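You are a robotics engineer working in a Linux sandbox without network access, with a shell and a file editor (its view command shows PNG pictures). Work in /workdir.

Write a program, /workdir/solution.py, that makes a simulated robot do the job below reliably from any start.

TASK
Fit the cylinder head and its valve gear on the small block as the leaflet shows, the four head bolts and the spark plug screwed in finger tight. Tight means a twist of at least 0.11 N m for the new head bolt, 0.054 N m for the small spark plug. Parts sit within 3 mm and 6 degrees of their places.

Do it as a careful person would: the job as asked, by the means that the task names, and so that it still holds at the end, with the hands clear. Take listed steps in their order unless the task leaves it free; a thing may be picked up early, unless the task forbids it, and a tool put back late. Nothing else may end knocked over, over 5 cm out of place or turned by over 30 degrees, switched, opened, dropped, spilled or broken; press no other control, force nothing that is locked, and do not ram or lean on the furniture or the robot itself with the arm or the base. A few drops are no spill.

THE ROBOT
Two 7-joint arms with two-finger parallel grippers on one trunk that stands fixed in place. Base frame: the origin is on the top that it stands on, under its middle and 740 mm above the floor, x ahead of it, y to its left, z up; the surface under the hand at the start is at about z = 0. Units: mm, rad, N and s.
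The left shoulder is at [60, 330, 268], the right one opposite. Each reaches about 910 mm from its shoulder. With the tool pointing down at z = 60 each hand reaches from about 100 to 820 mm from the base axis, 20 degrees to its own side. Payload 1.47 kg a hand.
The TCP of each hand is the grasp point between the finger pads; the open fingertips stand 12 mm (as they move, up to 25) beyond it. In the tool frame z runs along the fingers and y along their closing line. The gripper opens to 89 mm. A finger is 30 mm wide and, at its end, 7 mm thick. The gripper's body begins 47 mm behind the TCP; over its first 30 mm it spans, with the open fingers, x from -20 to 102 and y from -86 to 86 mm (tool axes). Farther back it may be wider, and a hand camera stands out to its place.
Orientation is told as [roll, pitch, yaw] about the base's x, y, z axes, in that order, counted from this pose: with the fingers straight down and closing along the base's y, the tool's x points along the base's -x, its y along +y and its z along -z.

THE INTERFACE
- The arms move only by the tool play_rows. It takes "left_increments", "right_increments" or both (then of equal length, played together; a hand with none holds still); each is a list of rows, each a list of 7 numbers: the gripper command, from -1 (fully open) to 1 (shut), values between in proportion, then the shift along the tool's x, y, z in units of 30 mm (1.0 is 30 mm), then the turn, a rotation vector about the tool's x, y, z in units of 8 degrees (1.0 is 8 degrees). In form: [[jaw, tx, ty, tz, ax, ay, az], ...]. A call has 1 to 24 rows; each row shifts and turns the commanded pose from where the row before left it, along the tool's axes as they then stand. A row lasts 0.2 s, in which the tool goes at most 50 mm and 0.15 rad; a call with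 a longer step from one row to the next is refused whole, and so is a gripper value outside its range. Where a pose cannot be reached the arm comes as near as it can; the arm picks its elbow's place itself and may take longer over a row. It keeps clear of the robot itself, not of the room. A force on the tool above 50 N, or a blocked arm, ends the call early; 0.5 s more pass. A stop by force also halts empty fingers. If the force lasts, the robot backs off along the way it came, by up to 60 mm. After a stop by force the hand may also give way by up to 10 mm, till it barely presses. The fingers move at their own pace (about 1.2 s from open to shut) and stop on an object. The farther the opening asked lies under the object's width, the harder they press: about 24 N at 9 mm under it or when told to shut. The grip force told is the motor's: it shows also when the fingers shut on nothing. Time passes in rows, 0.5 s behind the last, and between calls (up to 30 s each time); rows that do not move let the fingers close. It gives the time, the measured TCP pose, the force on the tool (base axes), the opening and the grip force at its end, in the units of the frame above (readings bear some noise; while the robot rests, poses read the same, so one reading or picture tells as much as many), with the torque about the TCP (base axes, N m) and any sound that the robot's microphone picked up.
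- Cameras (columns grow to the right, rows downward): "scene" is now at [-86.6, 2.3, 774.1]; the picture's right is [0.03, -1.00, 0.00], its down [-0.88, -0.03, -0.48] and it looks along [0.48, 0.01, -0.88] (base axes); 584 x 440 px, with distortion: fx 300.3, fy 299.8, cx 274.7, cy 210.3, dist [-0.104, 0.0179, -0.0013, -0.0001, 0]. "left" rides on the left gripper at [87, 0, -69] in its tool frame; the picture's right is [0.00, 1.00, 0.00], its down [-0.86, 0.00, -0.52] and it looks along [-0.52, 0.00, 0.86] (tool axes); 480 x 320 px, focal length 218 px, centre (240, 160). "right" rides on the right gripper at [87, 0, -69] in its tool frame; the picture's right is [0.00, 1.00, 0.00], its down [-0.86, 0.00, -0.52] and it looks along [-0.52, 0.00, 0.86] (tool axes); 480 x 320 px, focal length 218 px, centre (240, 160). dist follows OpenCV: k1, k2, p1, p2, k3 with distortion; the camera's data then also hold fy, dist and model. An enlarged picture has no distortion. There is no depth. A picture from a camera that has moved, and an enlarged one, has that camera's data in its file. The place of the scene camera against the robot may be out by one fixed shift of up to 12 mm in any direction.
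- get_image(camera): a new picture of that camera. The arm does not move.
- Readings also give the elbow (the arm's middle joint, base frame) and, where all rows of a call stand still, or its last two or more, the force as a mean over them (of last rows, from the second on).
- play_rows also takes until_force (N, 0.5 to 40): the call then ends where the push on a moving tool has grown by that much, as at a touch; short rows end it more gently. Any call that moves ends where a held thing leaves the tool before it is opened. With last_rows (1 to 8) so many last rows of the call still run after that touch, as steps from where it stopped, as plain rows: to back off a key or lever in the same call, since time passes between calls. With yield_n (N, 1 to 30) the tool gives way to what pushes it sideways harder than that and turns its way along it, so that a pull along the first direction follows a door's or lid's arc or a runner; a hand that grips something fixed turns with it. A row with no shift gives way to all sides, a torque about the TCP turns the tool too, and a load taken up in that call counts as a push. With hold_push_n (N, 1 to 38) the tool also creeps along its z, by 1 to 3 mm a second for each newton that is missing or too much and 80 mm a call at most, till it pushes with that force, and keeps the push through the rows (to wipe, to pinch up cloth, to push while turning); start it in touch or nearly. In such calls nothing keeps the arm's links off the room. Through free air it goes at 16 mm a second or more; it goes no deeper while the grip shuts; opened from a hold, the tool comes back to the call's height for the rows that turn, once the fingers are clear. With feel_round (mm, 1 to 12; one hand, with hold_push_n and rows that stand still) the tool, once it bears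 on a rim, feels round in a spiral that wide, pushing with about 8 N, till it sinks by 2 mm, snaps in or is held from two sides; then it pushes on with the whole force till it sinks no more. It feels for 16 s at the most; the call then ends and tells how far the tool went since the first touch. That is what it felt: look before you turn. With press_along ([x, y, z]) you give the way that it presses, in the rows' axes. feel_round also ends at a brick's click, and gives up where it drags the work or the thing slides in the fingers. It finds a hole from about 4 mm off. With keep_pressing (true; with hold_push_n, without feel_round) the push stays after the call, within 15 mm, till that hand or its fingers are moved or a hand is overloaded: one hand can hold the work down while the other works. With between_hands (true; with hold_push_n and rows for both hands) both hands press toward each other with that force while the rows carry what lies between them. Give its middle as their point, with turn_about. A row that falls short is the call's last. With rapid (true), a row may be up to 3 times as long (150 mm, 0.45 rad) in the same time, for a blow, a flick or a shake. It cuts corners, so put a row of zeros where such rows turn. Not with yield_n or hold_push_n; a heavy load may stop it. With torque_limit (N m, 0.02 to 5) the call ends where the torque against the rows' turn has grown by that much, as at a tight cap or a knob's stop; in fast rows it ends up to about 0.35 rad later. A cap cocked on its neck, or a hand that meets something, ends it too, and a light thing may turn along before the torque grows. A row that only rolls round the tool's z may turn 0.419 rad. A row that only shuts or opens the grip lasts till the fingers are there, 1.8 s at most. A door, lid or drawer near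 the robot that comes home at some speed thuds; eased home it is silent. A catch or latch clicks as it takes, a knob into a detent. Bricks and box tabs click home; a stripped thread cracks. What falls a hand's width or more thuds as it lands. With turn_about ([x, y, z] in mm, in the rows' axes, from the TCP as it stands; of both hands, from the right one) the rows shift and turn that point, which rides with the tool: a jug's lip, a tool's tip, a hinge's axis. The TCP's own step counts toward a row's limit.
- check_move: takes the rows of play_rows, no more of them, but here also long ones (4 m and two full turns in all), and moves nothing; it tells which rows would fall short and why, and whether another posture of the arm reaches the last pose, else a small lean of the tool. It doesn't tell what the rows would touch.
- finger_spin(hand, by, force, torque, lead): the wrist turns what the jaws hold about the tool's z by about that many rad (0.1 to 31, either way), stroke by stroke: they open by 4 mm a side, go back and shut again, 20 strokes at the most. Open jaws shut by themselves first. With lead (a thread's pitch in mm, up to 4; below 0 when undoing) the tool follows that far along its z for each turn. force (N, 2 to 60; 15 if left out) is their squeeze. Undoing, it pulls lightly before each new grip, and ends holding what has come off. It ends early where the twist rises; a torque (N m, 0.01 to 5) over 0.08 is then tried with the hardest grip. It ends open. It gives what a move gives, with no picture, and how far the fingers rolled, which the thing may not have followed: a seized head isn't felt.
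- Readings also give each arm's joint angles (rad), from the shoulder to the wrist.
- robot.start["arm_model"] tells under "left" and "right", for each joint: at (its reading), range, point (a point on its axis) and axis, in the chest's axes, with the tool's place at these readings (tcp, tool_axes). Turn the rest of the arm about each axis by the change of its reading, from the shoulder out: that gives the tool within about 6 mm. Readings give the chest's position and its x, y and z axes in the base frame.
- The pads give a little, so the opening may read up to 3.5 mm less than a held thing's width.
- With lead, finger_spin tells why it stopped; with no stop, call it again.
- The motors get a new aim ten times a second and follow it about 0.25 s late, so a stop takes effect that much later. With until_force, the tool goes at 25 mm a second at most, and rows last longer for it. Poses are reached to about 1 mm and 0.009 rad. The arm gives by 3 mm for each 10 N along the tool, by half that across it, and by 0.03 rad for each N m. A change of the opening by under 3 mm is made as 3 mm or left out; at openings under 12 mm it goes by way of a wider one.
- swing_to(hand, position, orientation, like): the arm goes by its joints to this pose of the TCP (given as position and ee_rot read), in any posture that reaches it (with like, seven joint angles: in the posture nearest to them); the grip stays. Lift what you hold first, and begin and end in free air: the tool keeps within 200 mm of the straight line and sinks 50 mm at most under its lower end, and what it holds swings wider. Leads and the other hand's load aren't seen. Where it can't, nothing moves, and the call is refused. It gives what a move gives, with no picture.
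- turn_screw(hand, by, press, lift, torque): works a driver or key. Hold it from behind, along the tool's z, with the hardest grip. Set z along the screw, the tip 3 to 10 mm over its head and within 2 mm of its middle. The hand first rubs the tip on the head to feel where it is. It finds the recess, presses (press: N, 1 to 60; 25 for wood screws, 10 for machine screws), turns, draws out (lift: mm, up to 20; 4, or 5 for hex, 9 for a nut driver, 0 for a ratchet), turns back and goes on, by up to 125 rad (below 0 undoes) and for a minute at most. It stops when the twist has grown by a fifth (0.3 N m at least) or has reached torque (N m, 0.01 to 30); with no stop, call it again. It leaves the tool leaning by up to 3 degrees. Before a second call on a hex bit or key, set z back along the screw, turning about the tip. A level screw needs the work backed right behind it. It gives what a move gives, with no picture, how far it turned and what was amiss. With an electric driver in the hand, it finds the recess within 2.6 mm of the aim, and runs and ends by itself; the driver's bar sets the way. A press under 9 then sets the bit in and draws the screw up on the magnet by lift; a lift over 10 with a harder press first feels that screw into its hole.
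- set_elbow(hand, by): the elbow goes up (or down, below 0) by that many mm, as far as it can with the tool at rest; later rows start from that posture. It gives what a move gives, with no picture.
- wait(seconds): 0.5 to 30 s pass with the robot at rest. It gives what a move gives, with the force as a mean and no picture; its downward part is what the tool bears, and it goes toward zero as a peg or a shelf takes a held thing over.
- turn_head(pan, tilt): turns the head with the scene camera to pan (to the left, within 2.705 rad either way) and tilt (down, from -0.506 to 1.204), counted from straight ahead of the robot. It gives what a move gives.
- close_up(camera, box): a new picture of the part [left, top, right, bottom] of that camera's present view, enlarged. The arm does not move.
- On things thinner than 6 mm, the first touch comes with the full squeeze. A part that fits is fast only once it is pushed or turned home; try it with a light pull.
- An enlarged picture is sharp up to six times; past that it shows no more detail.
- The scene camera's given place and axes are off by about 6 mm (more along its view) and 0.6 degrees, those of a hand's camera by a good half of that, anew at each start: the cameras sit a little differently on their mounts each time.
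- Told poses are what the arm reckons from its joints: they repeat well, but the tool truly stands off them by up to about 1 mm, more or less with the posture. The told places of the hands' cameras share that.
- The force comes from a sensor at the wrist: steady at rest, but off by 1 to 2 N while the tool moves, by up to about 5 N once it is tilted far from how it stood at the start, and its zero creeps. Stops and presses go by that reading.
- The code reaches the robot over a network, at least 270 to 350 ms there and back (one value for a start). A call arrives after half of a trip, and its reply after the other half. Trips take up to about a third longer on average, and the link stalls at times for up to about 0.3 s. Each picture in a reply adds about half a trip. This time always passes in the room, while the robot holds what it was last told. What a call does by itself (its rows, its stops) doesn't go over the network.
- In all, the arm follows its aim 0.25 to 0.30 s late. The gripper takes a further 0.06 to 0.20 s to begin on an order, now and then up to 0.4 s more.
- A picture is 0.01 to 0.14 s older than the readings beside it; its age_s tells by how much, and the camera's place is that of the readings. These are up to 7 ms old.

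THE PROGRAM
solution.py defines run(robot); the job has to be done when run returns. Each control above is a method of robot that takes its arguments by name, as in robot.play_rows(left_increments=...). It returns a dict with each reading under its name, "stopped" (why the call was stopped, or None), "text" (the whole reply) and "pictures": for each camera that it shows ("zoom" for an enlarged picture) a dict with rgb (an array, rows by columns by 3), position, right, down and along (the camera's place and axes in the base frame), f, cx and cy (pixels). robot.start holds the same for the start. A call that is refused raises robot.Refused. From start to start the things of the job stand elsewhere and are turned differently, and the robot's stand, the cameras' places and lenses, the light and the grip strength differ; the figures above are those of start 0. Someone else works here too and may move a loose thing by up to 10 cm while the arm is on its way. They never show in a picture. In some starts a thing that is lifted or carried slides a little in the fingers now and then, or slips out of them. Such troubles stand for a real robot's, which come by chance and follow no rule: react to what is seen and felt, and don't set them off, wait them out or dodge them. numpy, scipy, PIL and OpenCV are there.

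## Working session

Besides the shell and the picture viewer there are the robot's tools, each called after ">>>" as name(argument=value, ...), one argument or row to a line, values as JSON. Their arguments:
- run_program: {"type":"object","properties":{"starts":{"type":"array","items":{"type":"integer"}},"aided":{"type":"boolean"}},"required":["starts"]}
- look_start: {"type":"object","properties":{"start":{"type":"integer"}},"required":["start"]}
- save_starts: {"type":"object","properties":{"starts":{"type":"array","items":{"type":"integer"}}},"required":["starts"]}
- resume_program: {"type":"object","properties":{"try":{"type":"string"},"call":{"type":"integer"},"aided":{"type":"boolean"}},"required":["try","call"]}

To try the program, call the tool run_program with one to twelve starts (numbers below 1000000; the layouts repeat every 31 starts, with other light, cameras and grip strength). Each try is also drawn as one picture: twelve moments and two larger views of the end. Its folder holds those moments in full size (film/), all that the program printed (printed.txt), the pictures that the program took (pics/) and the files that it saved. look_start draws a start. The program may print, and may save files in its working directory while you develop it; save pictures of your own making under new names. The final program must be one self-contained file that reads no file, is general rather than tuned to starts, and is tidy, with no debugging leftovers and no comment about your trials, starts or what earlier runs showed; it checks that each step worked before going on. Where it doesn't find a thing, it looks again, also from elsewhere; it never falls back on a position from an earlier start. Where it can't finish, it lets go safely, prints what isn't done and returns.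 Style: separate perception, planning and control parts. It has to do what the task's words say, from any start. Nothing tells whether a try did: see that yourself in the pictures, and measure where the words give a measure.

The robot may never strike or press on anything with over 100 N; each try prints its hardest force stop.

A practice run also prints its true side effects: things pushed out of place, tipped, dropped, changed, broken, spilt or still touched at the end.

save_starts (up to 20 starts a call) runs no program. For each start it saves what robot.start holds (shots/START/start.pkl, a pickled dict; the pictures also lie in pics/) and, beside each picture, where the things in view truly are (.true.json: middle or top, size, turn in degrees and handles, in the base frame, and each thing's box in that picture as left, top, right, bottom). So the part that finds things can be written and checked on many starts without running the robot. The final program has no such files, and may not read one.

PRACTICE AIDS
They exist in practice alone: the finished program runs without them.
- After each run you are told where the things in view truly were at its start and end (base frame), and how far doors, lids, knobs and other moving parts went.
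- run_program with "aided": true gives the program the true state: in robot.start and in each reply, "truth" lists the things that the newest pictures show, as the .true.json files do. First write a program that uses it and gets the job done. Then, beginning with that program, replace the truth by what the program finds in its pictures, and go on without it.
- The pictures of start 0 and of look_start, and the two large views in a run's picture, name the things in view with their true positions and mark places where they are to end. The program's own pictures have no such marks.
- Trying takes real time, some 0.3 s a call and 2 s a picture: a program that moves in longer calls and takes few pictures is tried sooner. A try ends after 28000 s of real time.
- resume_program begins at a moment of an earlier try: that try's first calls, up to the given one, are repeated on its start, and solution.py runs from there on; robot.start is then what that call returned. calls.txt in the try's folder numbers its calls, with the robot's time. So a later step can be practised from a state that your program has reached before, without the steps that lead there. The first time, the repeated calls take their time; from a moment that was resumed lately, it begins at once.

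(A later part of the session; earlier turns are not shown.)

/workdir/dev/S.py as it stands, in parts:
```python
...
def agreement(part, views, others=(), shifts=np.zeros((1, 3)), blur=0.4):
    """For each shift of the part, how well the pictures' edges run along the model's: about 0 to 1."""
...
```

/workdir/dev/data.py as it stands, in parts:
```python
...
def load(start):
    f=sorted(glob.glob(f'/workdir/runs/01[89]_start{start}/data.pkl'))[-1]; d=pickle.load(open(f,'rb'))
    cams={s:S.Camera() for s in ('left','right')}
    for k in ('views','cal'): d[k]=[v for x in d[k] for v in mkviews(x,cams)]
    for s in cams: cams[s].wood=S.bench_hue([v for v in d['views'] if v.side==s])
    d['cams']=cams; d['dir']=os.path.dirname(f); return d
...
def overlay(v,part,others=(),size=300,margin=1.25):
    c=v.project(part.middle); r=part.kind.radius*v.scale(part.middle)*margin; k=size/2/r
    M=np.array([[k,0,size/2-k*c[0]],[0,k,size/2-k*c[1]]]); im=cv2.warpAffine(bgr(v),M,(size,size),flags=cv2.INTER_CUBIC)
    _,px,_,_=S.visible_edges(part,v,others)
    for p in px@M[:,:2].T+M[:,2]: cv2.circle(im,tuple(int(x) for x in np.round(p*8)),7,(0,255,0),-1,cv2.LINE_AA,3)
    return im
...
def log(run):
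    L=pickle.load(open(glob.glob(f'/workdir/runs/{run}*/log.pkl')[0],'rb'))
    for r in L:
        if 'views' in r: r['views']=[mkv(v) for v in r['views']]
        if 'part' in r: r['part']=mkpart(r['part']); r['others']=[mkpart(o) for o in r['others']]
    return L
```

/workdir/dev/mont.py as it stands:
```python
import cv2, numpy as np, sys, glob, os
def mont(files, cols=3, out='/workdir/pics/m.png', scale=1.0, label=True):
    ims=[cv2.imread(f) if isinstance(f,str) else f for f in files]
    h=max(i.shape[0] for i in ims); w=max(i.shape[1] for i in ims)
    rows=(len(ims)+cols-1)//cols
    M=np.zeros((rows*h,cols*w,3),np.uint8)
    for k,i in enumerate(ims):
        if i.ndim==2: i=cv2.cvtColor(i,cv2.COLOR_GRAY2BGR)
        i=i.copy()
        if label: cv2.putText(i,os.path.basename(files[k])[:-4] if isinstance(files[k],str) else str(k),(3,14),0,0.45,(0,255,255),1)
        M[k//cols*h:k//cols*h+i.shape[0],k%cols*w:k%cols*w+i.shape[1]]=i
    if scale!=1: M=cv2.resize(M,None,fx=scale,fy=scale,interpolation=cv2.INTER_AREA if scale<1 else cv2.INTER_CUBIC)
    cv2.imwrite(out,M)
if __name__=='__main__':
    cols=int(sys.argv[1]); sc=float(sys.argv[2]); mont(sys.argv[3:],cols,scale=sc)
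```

```bash
cd /workdir && cat src/f_job.py dev/x_log.py dev/data.py; cat runs/020_start0/printed.txt
```

```text
# ----------------------------------------------------------------------------------------------
# The job
# ----------------------------------------------------------------------------------------------

class Setback(Exception):
    """A try at a step went wrong; another one may succeed."""


class GiveUp(Exception):
    """The job cannot be finished."""


class Job:
    TRIES = 7
    HOVER = 30.0

    def __init__(self, robot):
        readings = dict(robot.start)
        self.arms = {side: Arm(robot, side, readings) for side in SIDE_SIGN}
        self.arm = None         # the arm that is out; the other one is parked
        self.blocks = {}        # the block's pose as each arm reckons it
        self.scene = Scene()
        self.held = None        # the part in the hand, in the tool's frame

    # Getting about

    def path(self, goal, start=None, held=None):
        arm = self.arm
        twist = arm.twist if start is None else wrist_twist(arm.side, start)
        return route(self.scene, arm.side, start or arm.aim, twist, goal, bulk(arm.width, held or self.held))

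    def travel(self, goal):
        if not self.arm.move(*self.path(goal)):
            raise Setback(f'the {self.arm.side} arm did not get through')

    def park(self):
        arm = self.arm
        if arm and not arm.move(*self.path(park_pose(arm.side))):
            arm.rise(60)
            arm.swing(park_pose(arm.side))
        self.arm = None

    def use(self, side):
        if self.arm is not self.arms[side]:
            self.park()
            self.arm = self.arms[side]
        if side in self.blocks:
            self.scene.see_block_at(self.blocks[side])

    # Looking

    def sweep_bench(self, again):
        views = []
        for side in sorted(self.arms, key=lambda side: self.arms[side] is not self.arm):
            self.use(side)
            own = []
            for tool in survey_poses(side, again):
                if self.arm.move(*self.path(tool)):
                    own += self.arm.overview()
            if self.arm.camera.wood is None:
                self.arm.camera.wood = bench_hue(own)
            views += own
        return views

    def calibrate(self, side):
        self.use(side)
        deck = self.scene.block.pose(BLOCK.edges[:, 0])
        views = []
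        for tool in calibration_poses(self.scene, side):
            path = self.path(tool)
            if self.arm.can_reach(path) and self.arm.move(*path):
                views += self.arm.pictures_of(deck, 12)
        block = calibrate(self.arm.camera, views, self.scene.block)
        if block is None:
            raise GiveUp(f'the {side} camera does not see the block well')
        self.blocks[side] = block.pose

    def get_bearings(self):
        scene = self.scene
        for arm in self.arms.values():
            arm.move(Pose((min(arm.aim.p[0], 380), arm.aim.p[1], 400), arm.aim.R))
            arm.swing(park_pose(arm.side))
        for again in (False, True):
            if scene.block is None:
                scene.views += self.sweep_bench(again)
                scene.find_block()
        if scene.block is None:
            raise GiveUp('the block is not in sight')
        scene.map_heights()
        for side in sorted(self.arms, key=lambda side: self.arms[side] is not self.arm):
            self.calibrate(side)
        scene.see_block_at(self.blocks[self.arm.side])
        scene.find_missing(scene.views)
        scene.map_heights()

    def look_at(self, part, yaw, margin=12, height=None):
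        """Goes above a part and takes pictures of it."""
        corners = part.pose(part.kind.corners)
        top = np.array([*part.middle[:2], corners[:, 2].max()])
        height = height or 140 + 0.5 * part.kind.radius
        for tool in islice(viewpoints(self.scene, self.arm.side, top, yaw, self.arm.width, height), 8):
            path = self.path(tool)
            if self.arm.can_reach(path) and self.arm.move(*path):
                return self.arm.pictures_of(corners, margin)
        raise Setback(f'no view of the {part.kind.name}')

    def sight(self, part, views, reach, **options):
        """Updates a part's pose from views of it; tells whether they show it."""
        others = self.scene.besides(part)
        score, seen = locate(part, views, others, reach, 30 if part.period == 60 else 6, **options)
        if score > convincing(part.kind):
            part.pose = seen.pose
        return score > convincing(part.kind)

    def seek(self, kind, near):
        """Looks for the missing parts of a kind: round where one was, then all over the bench."""
        scene = self.scene
        if near is not None:
            for turn in (0, 90):
                yaw = bearing(near - SHOULDER[self.arm.side]) + 180 + turn
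                tool = next(viewpoints(scene, self.arm.side, near * [1, 1, 0], yaw, self.arm.width, 340, 20), None)
                if scene.missing(kind) and tool is not None and self.arm.move(*self.path(tool)):
                    scene.find_missing(self.arm.overview(), [kind])
        for again in (False, True):
            if not any(part.kind is kind for part in scene.loose):
                scene.find_missing(self.sweep_bench(again), [kind])

    # Handling

    def seat_pose(self, step, seat):
        base = self.scene.block if step.base is BLOCK else self.scene.fitted_one(step.base)
        return base.pose @ seat

    def choose(self, step, seat, parts, failed):
        """The best way to move one of the parts that the arm says it can go."""
        active = self.arm and self.arm.side
        refused = []
        for way in transfers(self.scene, step, parts, self.seat_pose(step, seat), active, failed):
            if len(refused) > 25:
                break
            if any(way.side == other.side and way.part is other.part and np.linalg.norm(way.pick.turn_to(other.pick)) < 8
                   and np.linalg.norm(way.turn.turn_to(other.turn)) < 8 for other in refused):
                continue
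            self.use(way.side)
            place = self.seat_pose(step, seat) @ way.turn @ way.grasp.tool
            above, entry = way.pick.shifted(self.lift_for(way.part) * Z), place.shifted((step.entry + 4) * Z)
            held = Part(way.part.kind, way.grasp.tool.inverse())
            self.scene.loose.remove(way.part)
            onward = self.path(entry, above, held)
            self.scene.loose.append(way.part)
            if self.arm.can_reach(self.path(above) + [way.pick]) and self.arm.can_reach(self.path(above) + onward + [place]):
                return way
            refused.append(way)
        raise Setback(f'no way to take the {step.kind.name}')

    def lift_for(self, part):
        return self.HOVER + (part.kind.stand if part.on_stand else 0) * (part.kind in (BOLT, PLUG))

    def find_close(self, part, yaw):
        views = self.look_at(part, yaw)
        if not self.sight(part, views, 8):
            self.scene.loose.remove(part)
            self.seek(part.kind, part.middle)
            raise Setback(f'the {part.kind.name} is not where it was')
        return views

    def pick(self, way):
        arm, part, grasp = self.arm, way.part, way.grasp
        arm.grip(grasp.opening)
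        views = self.find_close(part, way.pick.yaw)
        self.travel(way.pick.shifted(self.HOVER * Z))
        views += arm.pictures_of(part.pose(part.kind.corners), 8)
        self.note('hover', part=part, views=views)
        arm.settle(way.pick.shifted(self.HOVER * Z))
        if not arm.move(way.pick, step=10, until_force=6):
            arm.rise(self.HOVER)
            raise Setback(f'the fingers met something by the {part.kind.name}')
        arm.settle(way.pick)
        arm.grip(0)
        if abs(arm.width - grasp.width) > 3.5:
            arm.grip(grasp.opening)
            arm.rise(self.HOVER)
            raise Setback(f'the fingers missed the {part.kind.name}')
        planned = grasp.tool.inverse()
        actual = arm.pose.inverse() @ part.pose
        self.held = Part(part.kind, planned.shifted((actual(grasp.tips) - planned(grasp.tips)) * [1, 0, 1]))
        self.note('gripped', part=part, views=self.pictures_of_held())
        lift = self.lift_for(part)
        self.scene.loose.remove(part)
        if not arm.rise(lift, step=12):
            raise Setback(f'the {part.kind.name} did not come up')
        self.note('lifted', part=self.held.moved(arm.pose), views=self.pictures_of_held())

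    def pictures_of_held(self):
        return self.arm.pictures_of(self.held.moved(self.arm.pose).pose(self.held.kind.corners), 6)

    def seat(self, step, goal, gap):
        """Lowers the held part from its entry until it bears. Tells whether it is down at the goal."""
        arm = self.arm
        for _ in range(4):
            before = arm.pose.p[2]
            arm.press(step.push, 1.2 + (before - goal.p[2]) / 14)
            self.note('pressed', left=arm.pose.p[2] - goal.p[2] - gap, aside=(arm.pose.p - goal.p)[:2])
            if before - arm.pose.p[2] < 0.4 or arm.pose.p[2] < goal.p[2] + gap + 0.6:
                break
        return arm.pose.p[2] < goal.p[2] + gap + 1.5

    def place(self, step, seat, way):
        arm = self.arm
        goal = self.seat_pose(step, seat) @ way.turn @ self.held.pose.inverse()
        entry = goal.shifted((step.entry + 4) * Z)
        self.travel(entry)
        self.note('entry', part=self.held.moved(arm.pose), views=self.pictures_of_held())
        arm.settle(entry)
        seated = self.seat(step, goal, way.grasp.gap)
        if not seated:
            arm.press(step.push + 4, 2, feel_round=3)
            seated = self.seat(step, goal, way.grasp.gap)
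        part = Part(step.kind, (arm.pose @ self.held.pose).shifted(-way.grasp.gap * Z))
        arm.grip(way.grasp.width + 7)
        self.held = None
        arm.rise(self.HOVER, step=12)
        self.scene.fitted.append(part)
        return part

    def inspect(self, step, seat, part):
        """Looks whether a part that was let go lies on its seat."""
        scene = self.scene
        views = self.arm.pictures_of(part.pose(part.kind.corners), 10)
        base = scene.block if step.base is BLOCK else scene.fitted_one(HEAD)
        top = self.look_at(base if step.base is HEAD else Part(GASKET, base.pose.shifted(DECK * Z)), self.arm.pose.yaw, height=190)
        if step.base is HEAD:
            self.sight(base, top, 3)
        top += self.arm.pictures_of(part.pose(part.kind.corners), 10) if part.kind.radius < 50 else []
        seen = self.sight(part, top, 4)
        self.note('placed', part=part, views=top + views, seen=seen, off=self.seat_pose(step, seat).inverse() @ part.pose)

    def fit(self, step, seat):
        failed = []
        for _ in range(self.TRIES):
            way = None
            try:
                if not any(part.kind is step.kind for part in self.scene.loose):
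                    self.seek(step.kind, None)
                way = self.choose(step, seat, [part for part in self.scene.loose if part.kind is step.kind], failed)
                self.note('way', way=way)
                self.pick(way)
                part = self.place(step, seat, way)
                self.inspect(step, seat, part)
                return part
            except Setback as setback:
                print(f'Trying again: {setback}.')
                failed += [way] if way else []
                if self.held:
                    raise GiveUp(setback)
        raise GiveUp(f'the {step.kind.name} is not fitted')

    def tighten(self, step, part):
        arm = self.arm
        plain = bearing(part.pose.p - SHOULDER[arm.side]) + 180
        yaw = plain + wrap(part.pose.yaw + 30 - plain, 60)
        width, tips = (14, 79.8) if part.kind is BOLT else (10, 54)
        tool = Pose.tool(part.pose.p + (tips + fingertip(width)) * Z, yaw)
        arm.grip(width + 8)
        self.travel(tool.shifted(self.HOVER * Z))
        arm.settle(tool.shifted(self.HOVER * Z))
        arm.move(tool, step=10, until_force=6)
        arm.settle(tool)
        for _ in range(3):
            reply = arm.spin(31, step.torque)
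            self.note('spun', reply=reply, sunk=tool.p[2] - arm.pose.p[2])
            if reply['stopped']:
                break
        part.pose = part.pose.shifted(-step.thread * Z)
        arm.rise(self.HOVER + 10, step=12)

    def note(self, what, **facts):
        pass

    def do(self):
        self.get_bearings()
        for step in STEPS:
            parts = [self.fit(step, seat) for seat in step.seats]
            for part in parts if step.thread else ():
                self.tighten(step, part)
        self.park()


def run(robot):
    job = Job(robot)
    try:
        job.do()
    except GiveUp as reason:
        print(f'Not finished: {reason}.')


import pickle as _pk, time as _tm, traceback as _tb
_LOG=[]; _T0=_tm.time(); _out=open('log.txt','w')
np.set_printoptions(precision=2,suppress=True,linewidth=200)
def _dv(v): return dict(rgb=v.rgb,f=v.f,centre=v.centre,told=v.told.__dict__,mount=v.camera.mount.__dict__,wood=v.camera.wood,hand=v.hand.pose.__dict__,width=round(2*v.hand.kind.solids[1].low[1]),cam=id(v.camera))
def _dp(p): return (p.kind.name,p.pose.p.copy(),p.pose.R.copy())
_NAMES={'head':'cylinder head','gasket':'head gasket','camshaft':'short camshaft','cap':'camshaft cap','bolt':'head bolt','plug':'spark plug','washer':'head washer','tappet':'tappet','spring':'valve spring','dowel':'head dowel'}
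def _note(self,what,**f):
    rd=self.arms['left'].readings; s=f"{rd['clock']:6.0f} {_tm.time()-_T0:4.0f} {what:8s}"; rec=dict(what=what,clock=rd['clock'],side=self.arm and self.arm.side)
    if 'part' in f:
        p=f['part']; s+=f" {p.kind.name} {p.middle.round(1)} w{self.arm.width:.1f}"; rec['part']=_dp(p); rec['others']=[_dp(o) for o in self.scene.besides(p)]
        tr=[t for t in rd.get('truth',[]) if _NAMES.get(p.kind.name,'?') in t['name']]
        if tr:
            t=min(tr,key=lambda t:np.linalg.norm(t['centre']-p.middle)); rec['truth']=t
            s+=f" true{(t['centre']-p.middle).round(1)} t{t['tilt']}"
    for k,v in f.items():
        if k=='views': rec['views']=[_dv(x) for x in v]
        elif k=='way': s+=f" {v.part.kind.name} {v.side} cost{v.cost:.0f} yaw{v.pick.yaw:.0f} tw{wrist_twist(v.side,v.pick):.0f} tilt{v.pick.tilt:.0f} g{v.grasp.tool.p.round()} open{v.grasp.opening}"
        elif k=='reply': s+=' '+str(v['stopped'])+' | '+' '.join(l for l in v['text'].split('\n') if any(w in l for w in ('roll','stroke','twist','sound','stop')))[:400]
        elif isinstance(v,Pose): s+=f" {k}{v.p.round(1)} yaw{v.yaw:.1f}"
        elif k!='part': s+=f" {k}={np.round(v,2) if not isinstance(v,(str,bool)) else v}"
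    _LOG.append(rec); print(s,file=_out,flush=True)
Job.note=_note
_run=run
def run(robot):
    try: _run(robot)
    except Exception: print(_tb.format_exc()[-900:])
    _pk.dump(_LOG,open('log.pkl','wb'))
import sys,pickle,glob,os,importlib.util,time,numpy as np,cv2
sys.path.insert(0,'/workdir/dev')
from mont import mont
def build(tail=None,out='/workdir/dev/S.py'):
    src=''.join(open(f).read() for f in sorted(glob.glob('/workdir/src/*.py')))
    if tail: src+=open(tail).read()
    open(out,'w').write(src)
if __name__=='__main__':
    build(sys.argv[1] if len(sys.argv)>1 else None,'/workdir/solution.py'); sys.exit()
build()
import S
np.set_printoptions(precision=2,suppress=True,linewidth=160)
def mkviews(d,cams):
    out=[]; H,W=d['rgb'].shape[:2]; R=d['told']['R']
    for r in range(0,H,320):
        for c in range(0,W,480):
            v=S.View(dict(rgb=np.ascontiguousarray(d['rgb'][r:r+320,c:c+480]),f=d['f'],cx=d['centre'][0]+.5-c,cy=d['centre'][1]+.5-r,position=d['told']['p'],right=R[:,0],down=R[:,1],along=R[:,2]),cams[d['side']],S.Part(S.fingers(89),S.Pose(**d['tool'])))
            v.side=d['side']; out.append(v)
    return out
def load(start):
    f=sorted(glob.glob(f'/workdir/runs/01[89]_start{start}/data.pkl'))[-1]; d=pickle.load(open(f,'rb'))
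    cams={s:S.Camera() for s in ('left','right')}
    for k in ('views','cal'): d[k]=[v for x in d[k] for v in mkviews(x,cams)]
    for s in cams: cams[s].wood=S.bench_hue([v for v in d['views'] if v.side==s])
    d['cams']=cams; d['dir']=os.path.dirname(f); return d
def bgr(v): return np.ascontiguousarray(v.rgb[:,:,::-1])
def overlay(v,part,others=(),size=300,margin=1.25):
    c=v.project(part.middle); r=part.kind.radius*v.scale(part.middle)*margin; k=size/2/r
    M=np.array([[k,0,size/2-k*c[0]],[0,k,size/2-k*c[1]]]); im=cv2.warpAffine(bgr(v),M,(size,size),flags=cv2.INTER_CUBIC)
    _,px,_,_=S.visible_edges(part,v,others)
    for p in px@M[:,:2].T+M[:,2]: cv2.circle(im,tuple(int(x) for x in np.round(p*8)),7,(0,255,0),-1,cv2.LINE_AA,3)
    return im
TR={0:(335,-20),1:(335,-20),2:(335,180),3:(335,30),4:(285,-70),5:(235,230),6:(285,130),7:(285,230),8:(335,-20),9:(285,130),10:(335,-220),11:(335,-120)}
NAMES={'head':'cylinder head','gasket':'head gasket','camshaft':'short camshaft','cap':'camshaft cap','bolt':'head bolt','plug':'spark plug','washer':'head washer','tappet':'tappet','spring':'valve spring','dowel':'head dowel'}
def calibrated(s):
    d=load(s); b=S.Part(S.BLOCK,S.Pose.level([*TR[s],0],-90))
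    for side,cam in d['cams'].items():
        vs=[v for v in d['cal'] if v.side==side][:6]+[v for v in d['views'] if v.side==side and v.shows(b.pose([0,0,80]),10)]
        r=S.calibrate(cam,vs,b)
        if r is None: print('nocal',s,side); cam.mount=S.Pose()
    d['block']=b; return d
KINDS={k.name:k for k in (S.BLOCK,*S.LOOSE_KINDS)}
def mkpart(t): return S.Part(KINDS[t[0]],S.Pose(t[1],t[2]))
def mkv(d):
    R=d['told']['R']; return S.View(dict(rgb=d['rgb'],f=d['f'],cx=d['centre'][0]+.5,cy=d['centre'][1]+.5,position=d['told']['p'],right=R[:,0],down=R[:,1],along=R[:,2]),S.Camera(S.Pose(**d['mount']),d['wood']),S.Part(S.fingers(d['width']),S.Pose(**d['hand'])))
def log(run):
    L=pickle.load(open(glob.glob(f'/workdir/runs/{run}*/log.pkl')[0],'rb'))
    for r in L:
        if 'views' in r: r['views']=[mkv(v) for v in r['views']]
        if 'part' in r: r['part']=mkpart(r['part']); r['others']=[mkpart(o) for o in r['others']]
    return L
```

```bash
cd /workdir && ls -la pics | head -80; ls runs; cat runs/020_start0/printed.txt; tail -5 runs/020_start0/calls.txt; cat dev/mont.py; df -h /workdir | tail -1
```

```text
total 332
drwxr-xr-x 2 agent agent   4096 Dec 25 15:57 .
drwxr-xr-x 8 agent agent   4096 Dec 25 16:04 ..
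-rw-r--r-- 1 agent agent  27427 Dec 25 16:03 m.png
-rw-r--r-- 1 agent agent 232696 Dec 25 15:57 m2.png
-rw-r--r-- 1 agent agent  68940 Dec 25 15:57 n.png
002_start2
003_start0
004_start0
005_start0
006_start0
007_start0
008_start0
009_start0
010_start0
011_start0
012_start0
013_start0
014_start0
015_start0
017_start12
018_start0
018_start1
019_start10
019_start11
019_start2
019_start3
019_start4
019_start5
019_start6
019_start7
019_start8
019_start9
020_start0
719 1669.3 s finger_spin
720 1712.8 s finger_spin
721 1714.5 s play_rows
722 1720.2 s play_rows
723 1721.3 s play_rows
import cv2, numpy as np, sys, glob, os
def mont(files, cols=3, out='/workdir/pics/m.png', scale=1.0, label=True):
    ims=[cv2.imread(f) if isinstance(f,str) else f for f in files]
    h=max(i.shape[0] for i in ims); w=max(i.shape[1] for i in ims)
    rows=(len(ims)+cols-1)//cols
    M=np.zeros((rows*h,cols*w,3),np.uint8)
    for k,i in enumerate(ims):
        if i.ndim==2: i=cv2.cvtColor(i,cv2.COLOR_GRAY2BGR)
        i=i.copy()
        if label: cv2.putText(i,os.path.basename(files[k])[:-4] if isinstance(files[k],str) else str(k),(3,14),0,0.45,(0,255,255),1)
        M[k//cols*h:k//cols*h+i.shape[0],k%cols*w:k%cols*w+i.shape[1]]=i
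    if scale!=1: M=cv2.resize(M,None,fx=scale,fy=scale,interpolation=cv2.INTER_AREA if scale<1 else cv2.INTER_CUBIC)
    cv2.imwrite(out,M)
if __name__=='__main__':
    cols=int(sys.argv[1]); sc=float(sys.argv[2]); mont(sys.argv[3:],cols,scale=sc)
/dev/vda        252G  2.2G   79G   3% /
```

```bash
cd /workdir && for r in 002_start2 003_start0 004_start0 005_start0; do echo $r; ls runs/$r runs/$r/pics | head -50 | tr '\n' ' '; echo; done; cat dev/e1.py dev/e2.py
```

```text
002_start2
runs/002_start2: calls.txt film film.png pics printed.txt solution.py  runs/002_start2/pics: 000_left.json 000_left.png 000_right.json 000_right.png 000_scene.json 000_scene.png 001_zoom.json 001_zoom.png 002_zoom.json 002_zoom.png 003_zoom.json 003_zoom.png 004_zoom.json 004_zoom.png 005_zoom.json 005_zoom.png 006_zoom.json 006_zoom.png 007_zoom.json 007_zoom.png 008_zoom.json 008_zoom.png 009_zoom.json 009_zoom.png 010_zoom.json 010_zoom.png 
003_start0
runs/003_start0: calls.txt film film.png pics printed.txt solution.py  runs/003_start0/pics: 000_left.json 000_left.png 000_right.json 000_right.png 000_scene.json 000_scene.png 004_zoom.json 004_zoom.png 007_zoom.json 007_zoom.png 009_zoom.json 009_zoom.png 012_zoom.json 012_zoom.png 014_zoom.json 014_zoom.png 017_zoom.json 017_zoom.png 019_zoom.json 019_zoom.png 021_zoom.json 021_zoom.png 024_zoom.json 024_zoom.png 026_zoom.json 026_zoom.png 029_zoom.json 029_zoom.png 031_zoom.json 031_zoom.png 
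004_start0
runs/004_start0: calls.txt film film.png pics printed.txt solution.py  runs/004_start0/pics: 000_left.json 000_left.png 000_right.json 000_right.png 000_scene.json 000_scene.png 005_zoom.json 005_zoom.png 007_zoom.json 007_zoom.png 009_zoom.json 009_zoom.png 012_zoom.json 012_zoom.png 015_zoom.json 015_zoom.png 018_zoom.json 018_zoom.png 020_zoom.json 020_zoom.png 024_zoom.json 024_zoom.png 026_zoom.json 026_zoom.png 030_zoom.json 030_zoom.png 031_right.json 031_right.png 033_right.json 033_right.png 036_right.json 036_right.png 038_right.json 038_right.png 040_right.json 040_right.png 043_right.json 043_right.png 
005_start0
runs/005_start0: calls.txt film film.png pics printed.txt solution.py  runs/005_start0/pics: 000_left.json 000_left.png 000_right.json 000_right.png 000_scene.json 000_scene.png 005_zoom.json 005_zoom.png 007_zoom.json 007_zoom.png 010_zoom.json 010_zoom.png 012_zoom.json 012_zoom.png 015_zoom.json 015_zoom.png 018_zoom.json 018_zoom.png 020_zoom.json 020_zoom.png 023_zoom.json 023_zoom.png 025_zoom.json 025_zoom.png 027_zoom.json 027_zoom.png 030_zoom.json 030_zoom.png 032_zoom.json 032_zoom.png 035_zoom.json 035_zoom.png 037_zoom.json 037_zoom.png 040_zoom.json 040_zoom.png 042_zoom.json 042_zoom.png 045_zoom.json 045_zoom.png 047_zoom.json 
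def run(robot):
    a = A(robot)
    a.go('right', [350,-400,300])
    print(a.last['text'])
    a.go('left', [300,100,300])
    a.view('left', [345,0,70], 0, 200, 70)
    a.view('left', [345,0,70], 0, 200, 70, tilt=0)
    a.view('left', [379,169,15], 0, 200, 65)
    a.view('left', [379,169,15], 0, 200, 65, tilt=0)
    a.view('left', [379,169,15], 0, 200, 65, tilt=60)
    a.view('left', [203,218,30], -55, 220, 65, tilt=0)
    a.view('left', [203,218,30], -55, 220, 65, tilt=50)
    a.view('left', [203,218,30], 35, 220, 65, tilt=50)
    a.view('left', [312,454,17], 90, 200, 50, tilt=0)
    a.view('left', [312,454,17], 90, 200, 50, tilt=60)
    a.view('left', [411,307,7], -21, 180, 30, tilt=0)
    a.view('left', [411,307,7], -21, 180, 30, tilt=60)
def run(robot):
    a = A(robot)
    a.go('left', [250,400,330])
    a.go('right', [300,-200,250])
    h='right'
    a.view(h, [208,-68,12], 0, 190, 22)
    a.view(h, [234,-126,11], 0, 190, 22)
    a.view(h, [234,-126,11], 0, 190, 22, tilt=0)
    a.view(h, [353,-342,8], 0, 190, 22)
    a.go(h, [350,-300,150])
    a.view(h, [340,-203,16], 21, 190, 25)
    a.view(h, [347,-222,16], 21, 200, 65, tilt=0)
    a.view(h, [347,-222,16], 111, 200, 40, tilt=50)
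    a.go(h, [350,-250,200], down(0))
    a.view(h, [491,-232,60], 0, 240, 50, tilt=55)
    a.view(h, [491,-232,90], 0, 180, 20, tilt=10)
    a.go(h, [300,-250,220], down(0))
    a.view(h, [190,-240,40], 0, 240, 70)
    robot.get_image(camera=h)
    for w in (88, 56, 22, 10, 0):
        a.grip(h, w)
        robot.get_image(camera=h)
    p, R = a.pose(h)
    for i in range(4): a.go(h, p+[10,0,0], down(0))
    for i in range(4): a.go(h, p+[10,10,5], down(0))
    for d in (0.2,0.2,0.2,0.2,0.5,0.5,-0.2,-0.2,-0.2,-0.2, 0, 0, 1,1,1,-1,-1,-1):
        a.last = robot.play_rows(right_increments=[[1,0,d/30,0,0,0,0]])
        print(d, a.last['right_position'], a.last['right_ee_rot'], a.last['clock'])
    a.last = robot.wait(seconds=1); print(a.last['right_position'], a.last['right_ee_rot'], a.last['clock'])
    print(robot.check_move(right_increments=[[1,0,0,0,0,0,10],[1,30,0,0,0,0,0],[1,-60,0,0,0,0,0]]))
```

```bash
cd /workdir && python3 dev/mont.py 3 1 runs/002_start2/pics/00[1-9]_zoom.png && cat runs/002_start2/solution.py | tail -20
```

```text
import numpy as np, json
def run(robot):
    r = robot.start
    print([a for a in dir(robot) if not a.startswith('_')])
    print(json.dumps(r.get('truth'))[:6000])
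    # leaflet box in start 2: x 222..382, y 38..172
    for box in ([210,30,400,180],[220,50,300,110],[270,55,350,115],[310,60,390,120],[215,85,295,145],[260,90,340,150],[300,95,380,155],[215,110,295,170],[290,120,370,180],[220,170,330,255]):
        z = robot.close_up(camera='scene', box=box)
        print(z['text'])
        print({k:(v if k!='rgb' else v.shape) for k,v in z['pictures']['zoom'].items()})
```

View /workdir/pics/m.png

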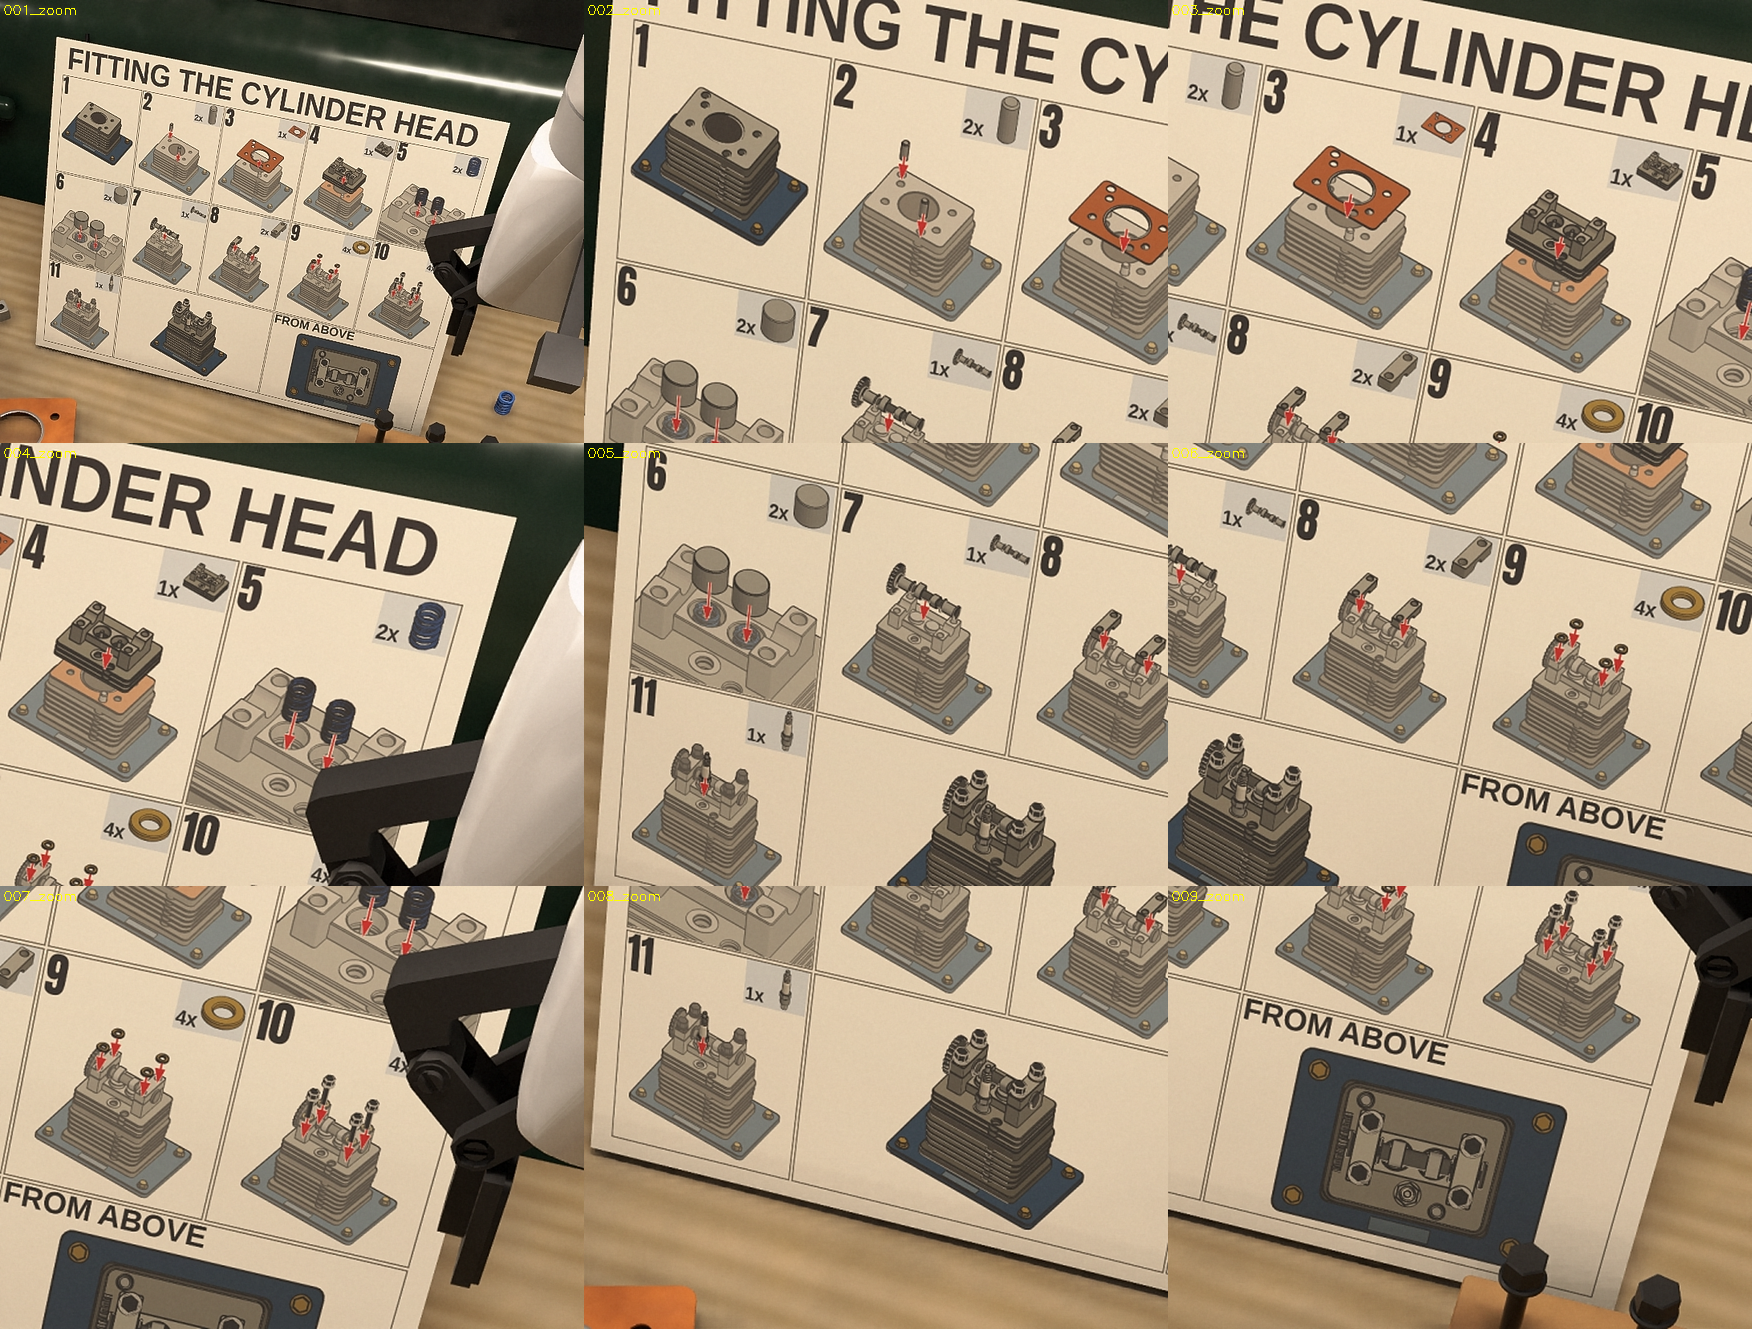

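```bash
cd /workdir && cat > dev/t14.py <<'E'
from data import *
L=log(sys.argv[1]); names=sys.argv[2].split(',')
ims=[]
for r in L:
    if 'views' in r and r['part'].kind.name in names:
        for v in r['views']:
            a=S.agreement(r['part'],[v],r['others'])[0]
            im=overlay(v,r['part'],r['others'],int(sys.argv[3]) if len(sys.argv)>3 else 400,1.1); cv2.putText(im,f"{r['what']} {a:.2f}",(30,14),0,.5,(0,0,255),1); ims.append(im)
mont(ims,4)
E
python3 dev/t14.py 020 camshaft,plug
```

```text
(no output)
```

View /workdir/pics/m.png

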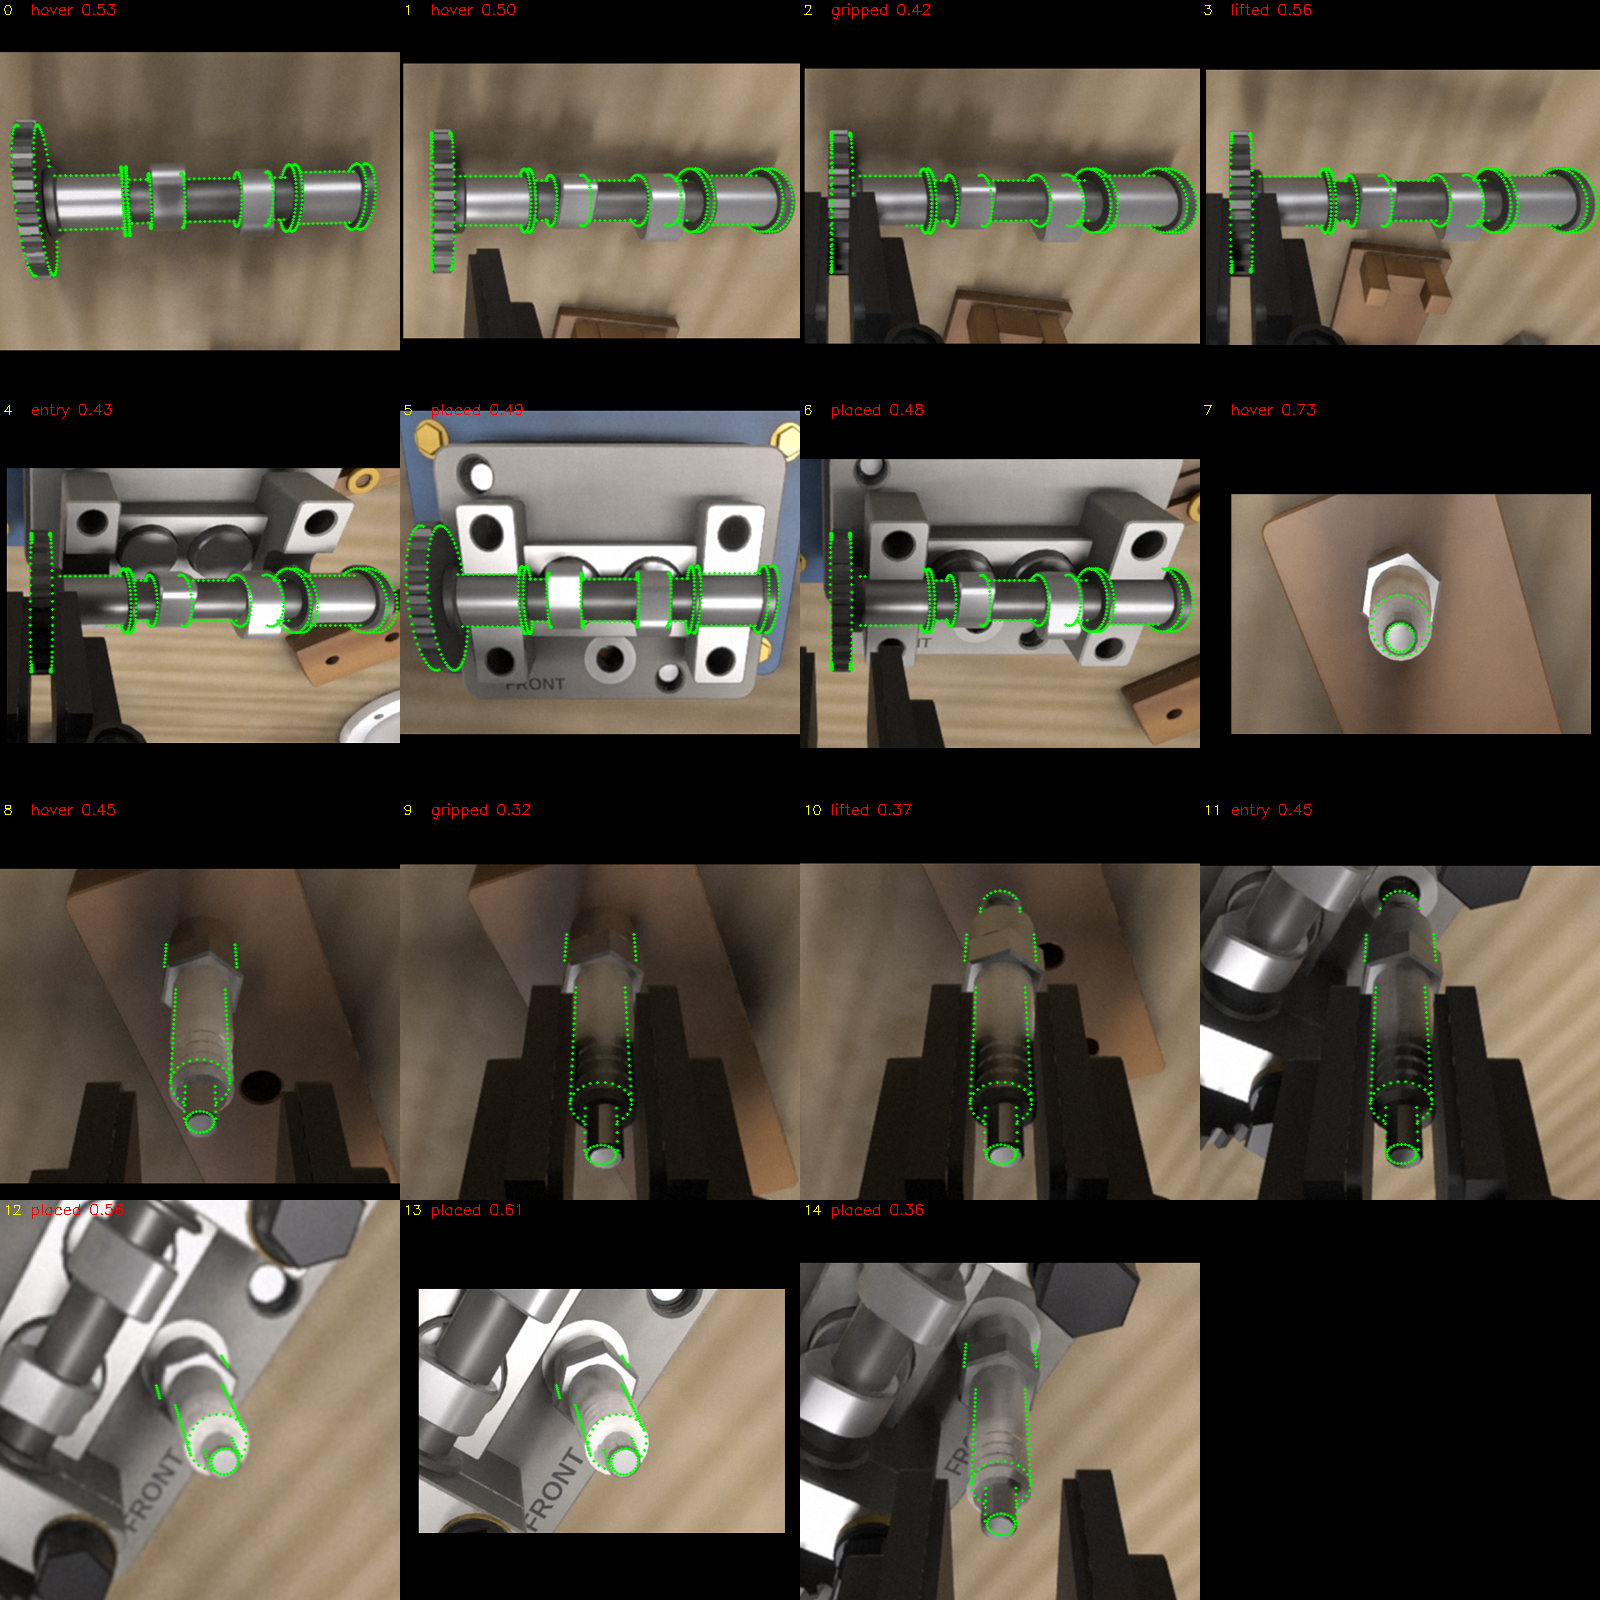

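```bash
cd /workdir && ls shots; python3 - <<'E'
import json,glob,collections
for s in range(21):
    seen={}
    for f in glob.glob(f'shots/{s}/pics/*.true.json'):
        d=json.load(open(f))
        d=d if isinstance(d,list) else d.get('things',d)
        for t in d:
            seen[(t['name'],tuple(t.get('centre',t.get('top',[0]))))]=t
    out=[]
    for (n,c),t in seen.items():
        if 'camshaft' in n and 'cap' not in n and 'cradle' not in n or 'spark' in n or (t.get('tilt',0)>2 and 'leaflet' not in n): out.append({k:v for k,v in t.items() if k!='box'})
    print(s,out)
E
```

```text
0
1
10
11
12
13
14
15
16
17
18
19
2
20
3
4
5
6
7
8
9
0 [{'name': 'short camshaft', 'centre': [312.0, 454.0, 17.0], 'size': [110.0, 46.0, 46.0], 'yaw': 2.0, 'tilt': 10, 'foot_top_z': [-15.0, 49.0]}]
1 [{'name': 'short camshaft', 'centre': [204.0, 395.0, 17.0], 'size': [110.0, 46.0, 46.0], 'yaw': 32.0, 'tilt': 165, 'foot_top_z': [-17.0, 51.0]}]
2 []
3 [{'name': 'short camshaft', 'centre': [231.0, 465.0, 17.0], 'size': [110.0, 46.0, 46.0], 'yaw': -79.0, 'tilt': 167, 'foot_top_z': [-16.0, 50.0]}]
4 [{'name': 'short camshaft', 'centre': [100.0, 184.0, 17.0], 'size': [110.0, 46.0, 46.0], 'yaw': 168.0, 'tilt': 164, 'foot_top_z': [-18.0, 52.0]}]
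5 []
6 [{'name': 'short camshaft', 'centre': [342.0, 473.0, 26.0], 'size': [110.0, 46.0, 46.0], 'yaw': -110.0, 'tilt': 5, 'foot_top_z': [1.0, 51.0]}]
7 [{'name': 'small spark plug', 'centre': [278.0, -21.0, 43.0], 'size': [16.0, 18.0, 74.0], 'yaw': -91.0, 'tilt': 0, 'foot_top_z': [6.0, 80.0]}]
8 [{'name': 'short camshaft', 'centre': [475.0, 305.0, 17.0], 'size': [110.0, 46.0, 46.0], 'yaw': -177.0, 'tilt': 10, 'foot_top_z': [-15.0, 49.0]}]
9 [{'name': 'short camshaft', 'centre': [395.0, 200.0, 21.0], 'size': [110.0, 46.0, 46.0], 'yaw': -152.0, 'tilt': 2, 'foot_top_z': [-5.0, 46.0]}]
10 [{'name': 'short camshaft', 'centre': [218.0, 208.0, 17.0], 'size': [110.0, 46.0, 46.0], 'yaw': -117.0, 'tilt': 161, 'foot_top_z': [-18.0, 52.0]}]
11 [{'name': 'short camshaft', 'centre': [128.0, 147.0, 17.0], 'size': [110.0, 46.0, 46.0], 'yaw': -44.0, 'tilt': 11, 'foot_top_z': [-16.0, 50.0]}]
12 [{'name': 'short camshaft', 'centre': [384.0, 583.0, 17.0], 'size': [110.0, 46.0, 46.0], 'yaw': -39.0, 'tilt': 10, 'foot_top_z': [-15.0, 49.0]}]
13 [{'name': 'short camshaft', 'centre': [221.0, 238.0, 17.0], 'size': [110.0, 46.0, 46.0], 'yaw': -90.0, 'tilt': 165, 'foot_top_z': [-17.0, 51.0]}]
14 [{'name': 'short camshaft', 'centre': [199.0, 254.0, 26.0], 'size': [110.0, 46.0, 46.0], 'yaw': -95.0, 'tilt': 5, 'foot_top_z': [1.0, 51.0]}]
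15 [{'name': 'short camshaft', 'centre': [251.0, 380.0, 26.0], 'size': [110.0, 46.0, 46.0], 'yaw': -102.0, 'tilt': 5, 'foot_top_z': [1.0, 51.0]}]
16 [{'name': 'short camshaft', 'centre': [357.0, 330.0, 26.0], 'size': [110.0, 46.0, 46.0], 'yaw': -76.0, 'tilt': 5, 'foot_top_z': [1.0, 51.0]}]
17 [{'name': 'short camshaft', 'centre': [87.0, 167.0, 17.0], 'size': [110.0, 46.0, 46.0], 'yaw': 178.0, 'tilt': 170, 'foot_top_z': [-15.0, 49.0]}]
18 [{'name': 'short camshaft', 'centre': [441.0, 490.0, 17.0], 'size': [110.0, 46.0, 46.0], 'yaw': -110.0, 'tilt': 22, 'foot_top_z': [-19.0, 53.0]}]
19 [{'name': 'short camshaft', 'centre': [368.0, 552.0, 17.0], 'size': [110.0, 46.0, 46.0], 'yaw': 46.0, 'tilt': 173, 'foot_top_z': [-13.0, 47.0]}]
20 [{'name': 'short camshaft', 'centre': [266.0, 283.0, 26.0], 'size': [110.0, 46.0, 46.0], 'yaw': -118.0, 'tilt': 5, 'foot_top_z': [1.0, 51.0]}]
```

```bash
cd /workdir && for d in runs/019_* runs/018_* runs/020*; do echo $d $(stat -c %y $d/solution.py | cut -c12-19) $(stat -c %y $d/pics/000_left.png | cut -c12-19) $(stat -c %y $d/film.png | cut -c12-19) $(tail -1 $d/calls.txt) $(ls $d/pics | wc -l); done; nproc; awk '{print $4}' runs/020_start0/calls.txt | sort | uniq -c; cat runs/019_start3/printed.txt | head
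```

```text
runs/019_start10 15:20:38 00:00:00 00:00:00 97 116.6 s play_rows 134
runs/019_start11 15:20:38 00:00:00 00:00:00 99 145.1 s play_rows 134
runs/019_start2 15:20:59 00:00:00 00:00:00 99 134.4 s play_rows 134
runs/019_start3 15:20:38 00:00:00 00:00:00 100 138.5 s play_rows 134
runs/019_start4 15:20:58 00:00:00 00:00:00 99 137.6 s play_rows 134
runs/019_start5 15:20:49 00:00:00 00:00:00 99 146.1 s play_rows 134
runs/019_start6 15:20:50 00:00:00 00:00:00 99 144.8 s play_rows 134
runs/019_start7 15:20:50 00:00:00 00:00:00 99 147.2 s play_rows 134
runs/019_start8 15:20:48 00:00:00 00:00:00 100 145.9 s play_rows 134
runs/019_start9 15:20:39 00:00:00 00:00:00 100 147.0 s play_rows 134
runs/018_start0 15:18:40 00:00:00 00:00:00 100 140.6 s play_rows 134
runs/018_start1 15:18:41 00:00:00 00:00:00 100 142.2 s play_rows 134
runs/020_start0 16:04:59 00:00:00 00:00:00 723 1721.3 s play_rows 440
2
     99 check_move
    217 close_up
     14 finger_spin
    391 play_rows
      2 swing_to
[340.  25.] [198. 128.]
```

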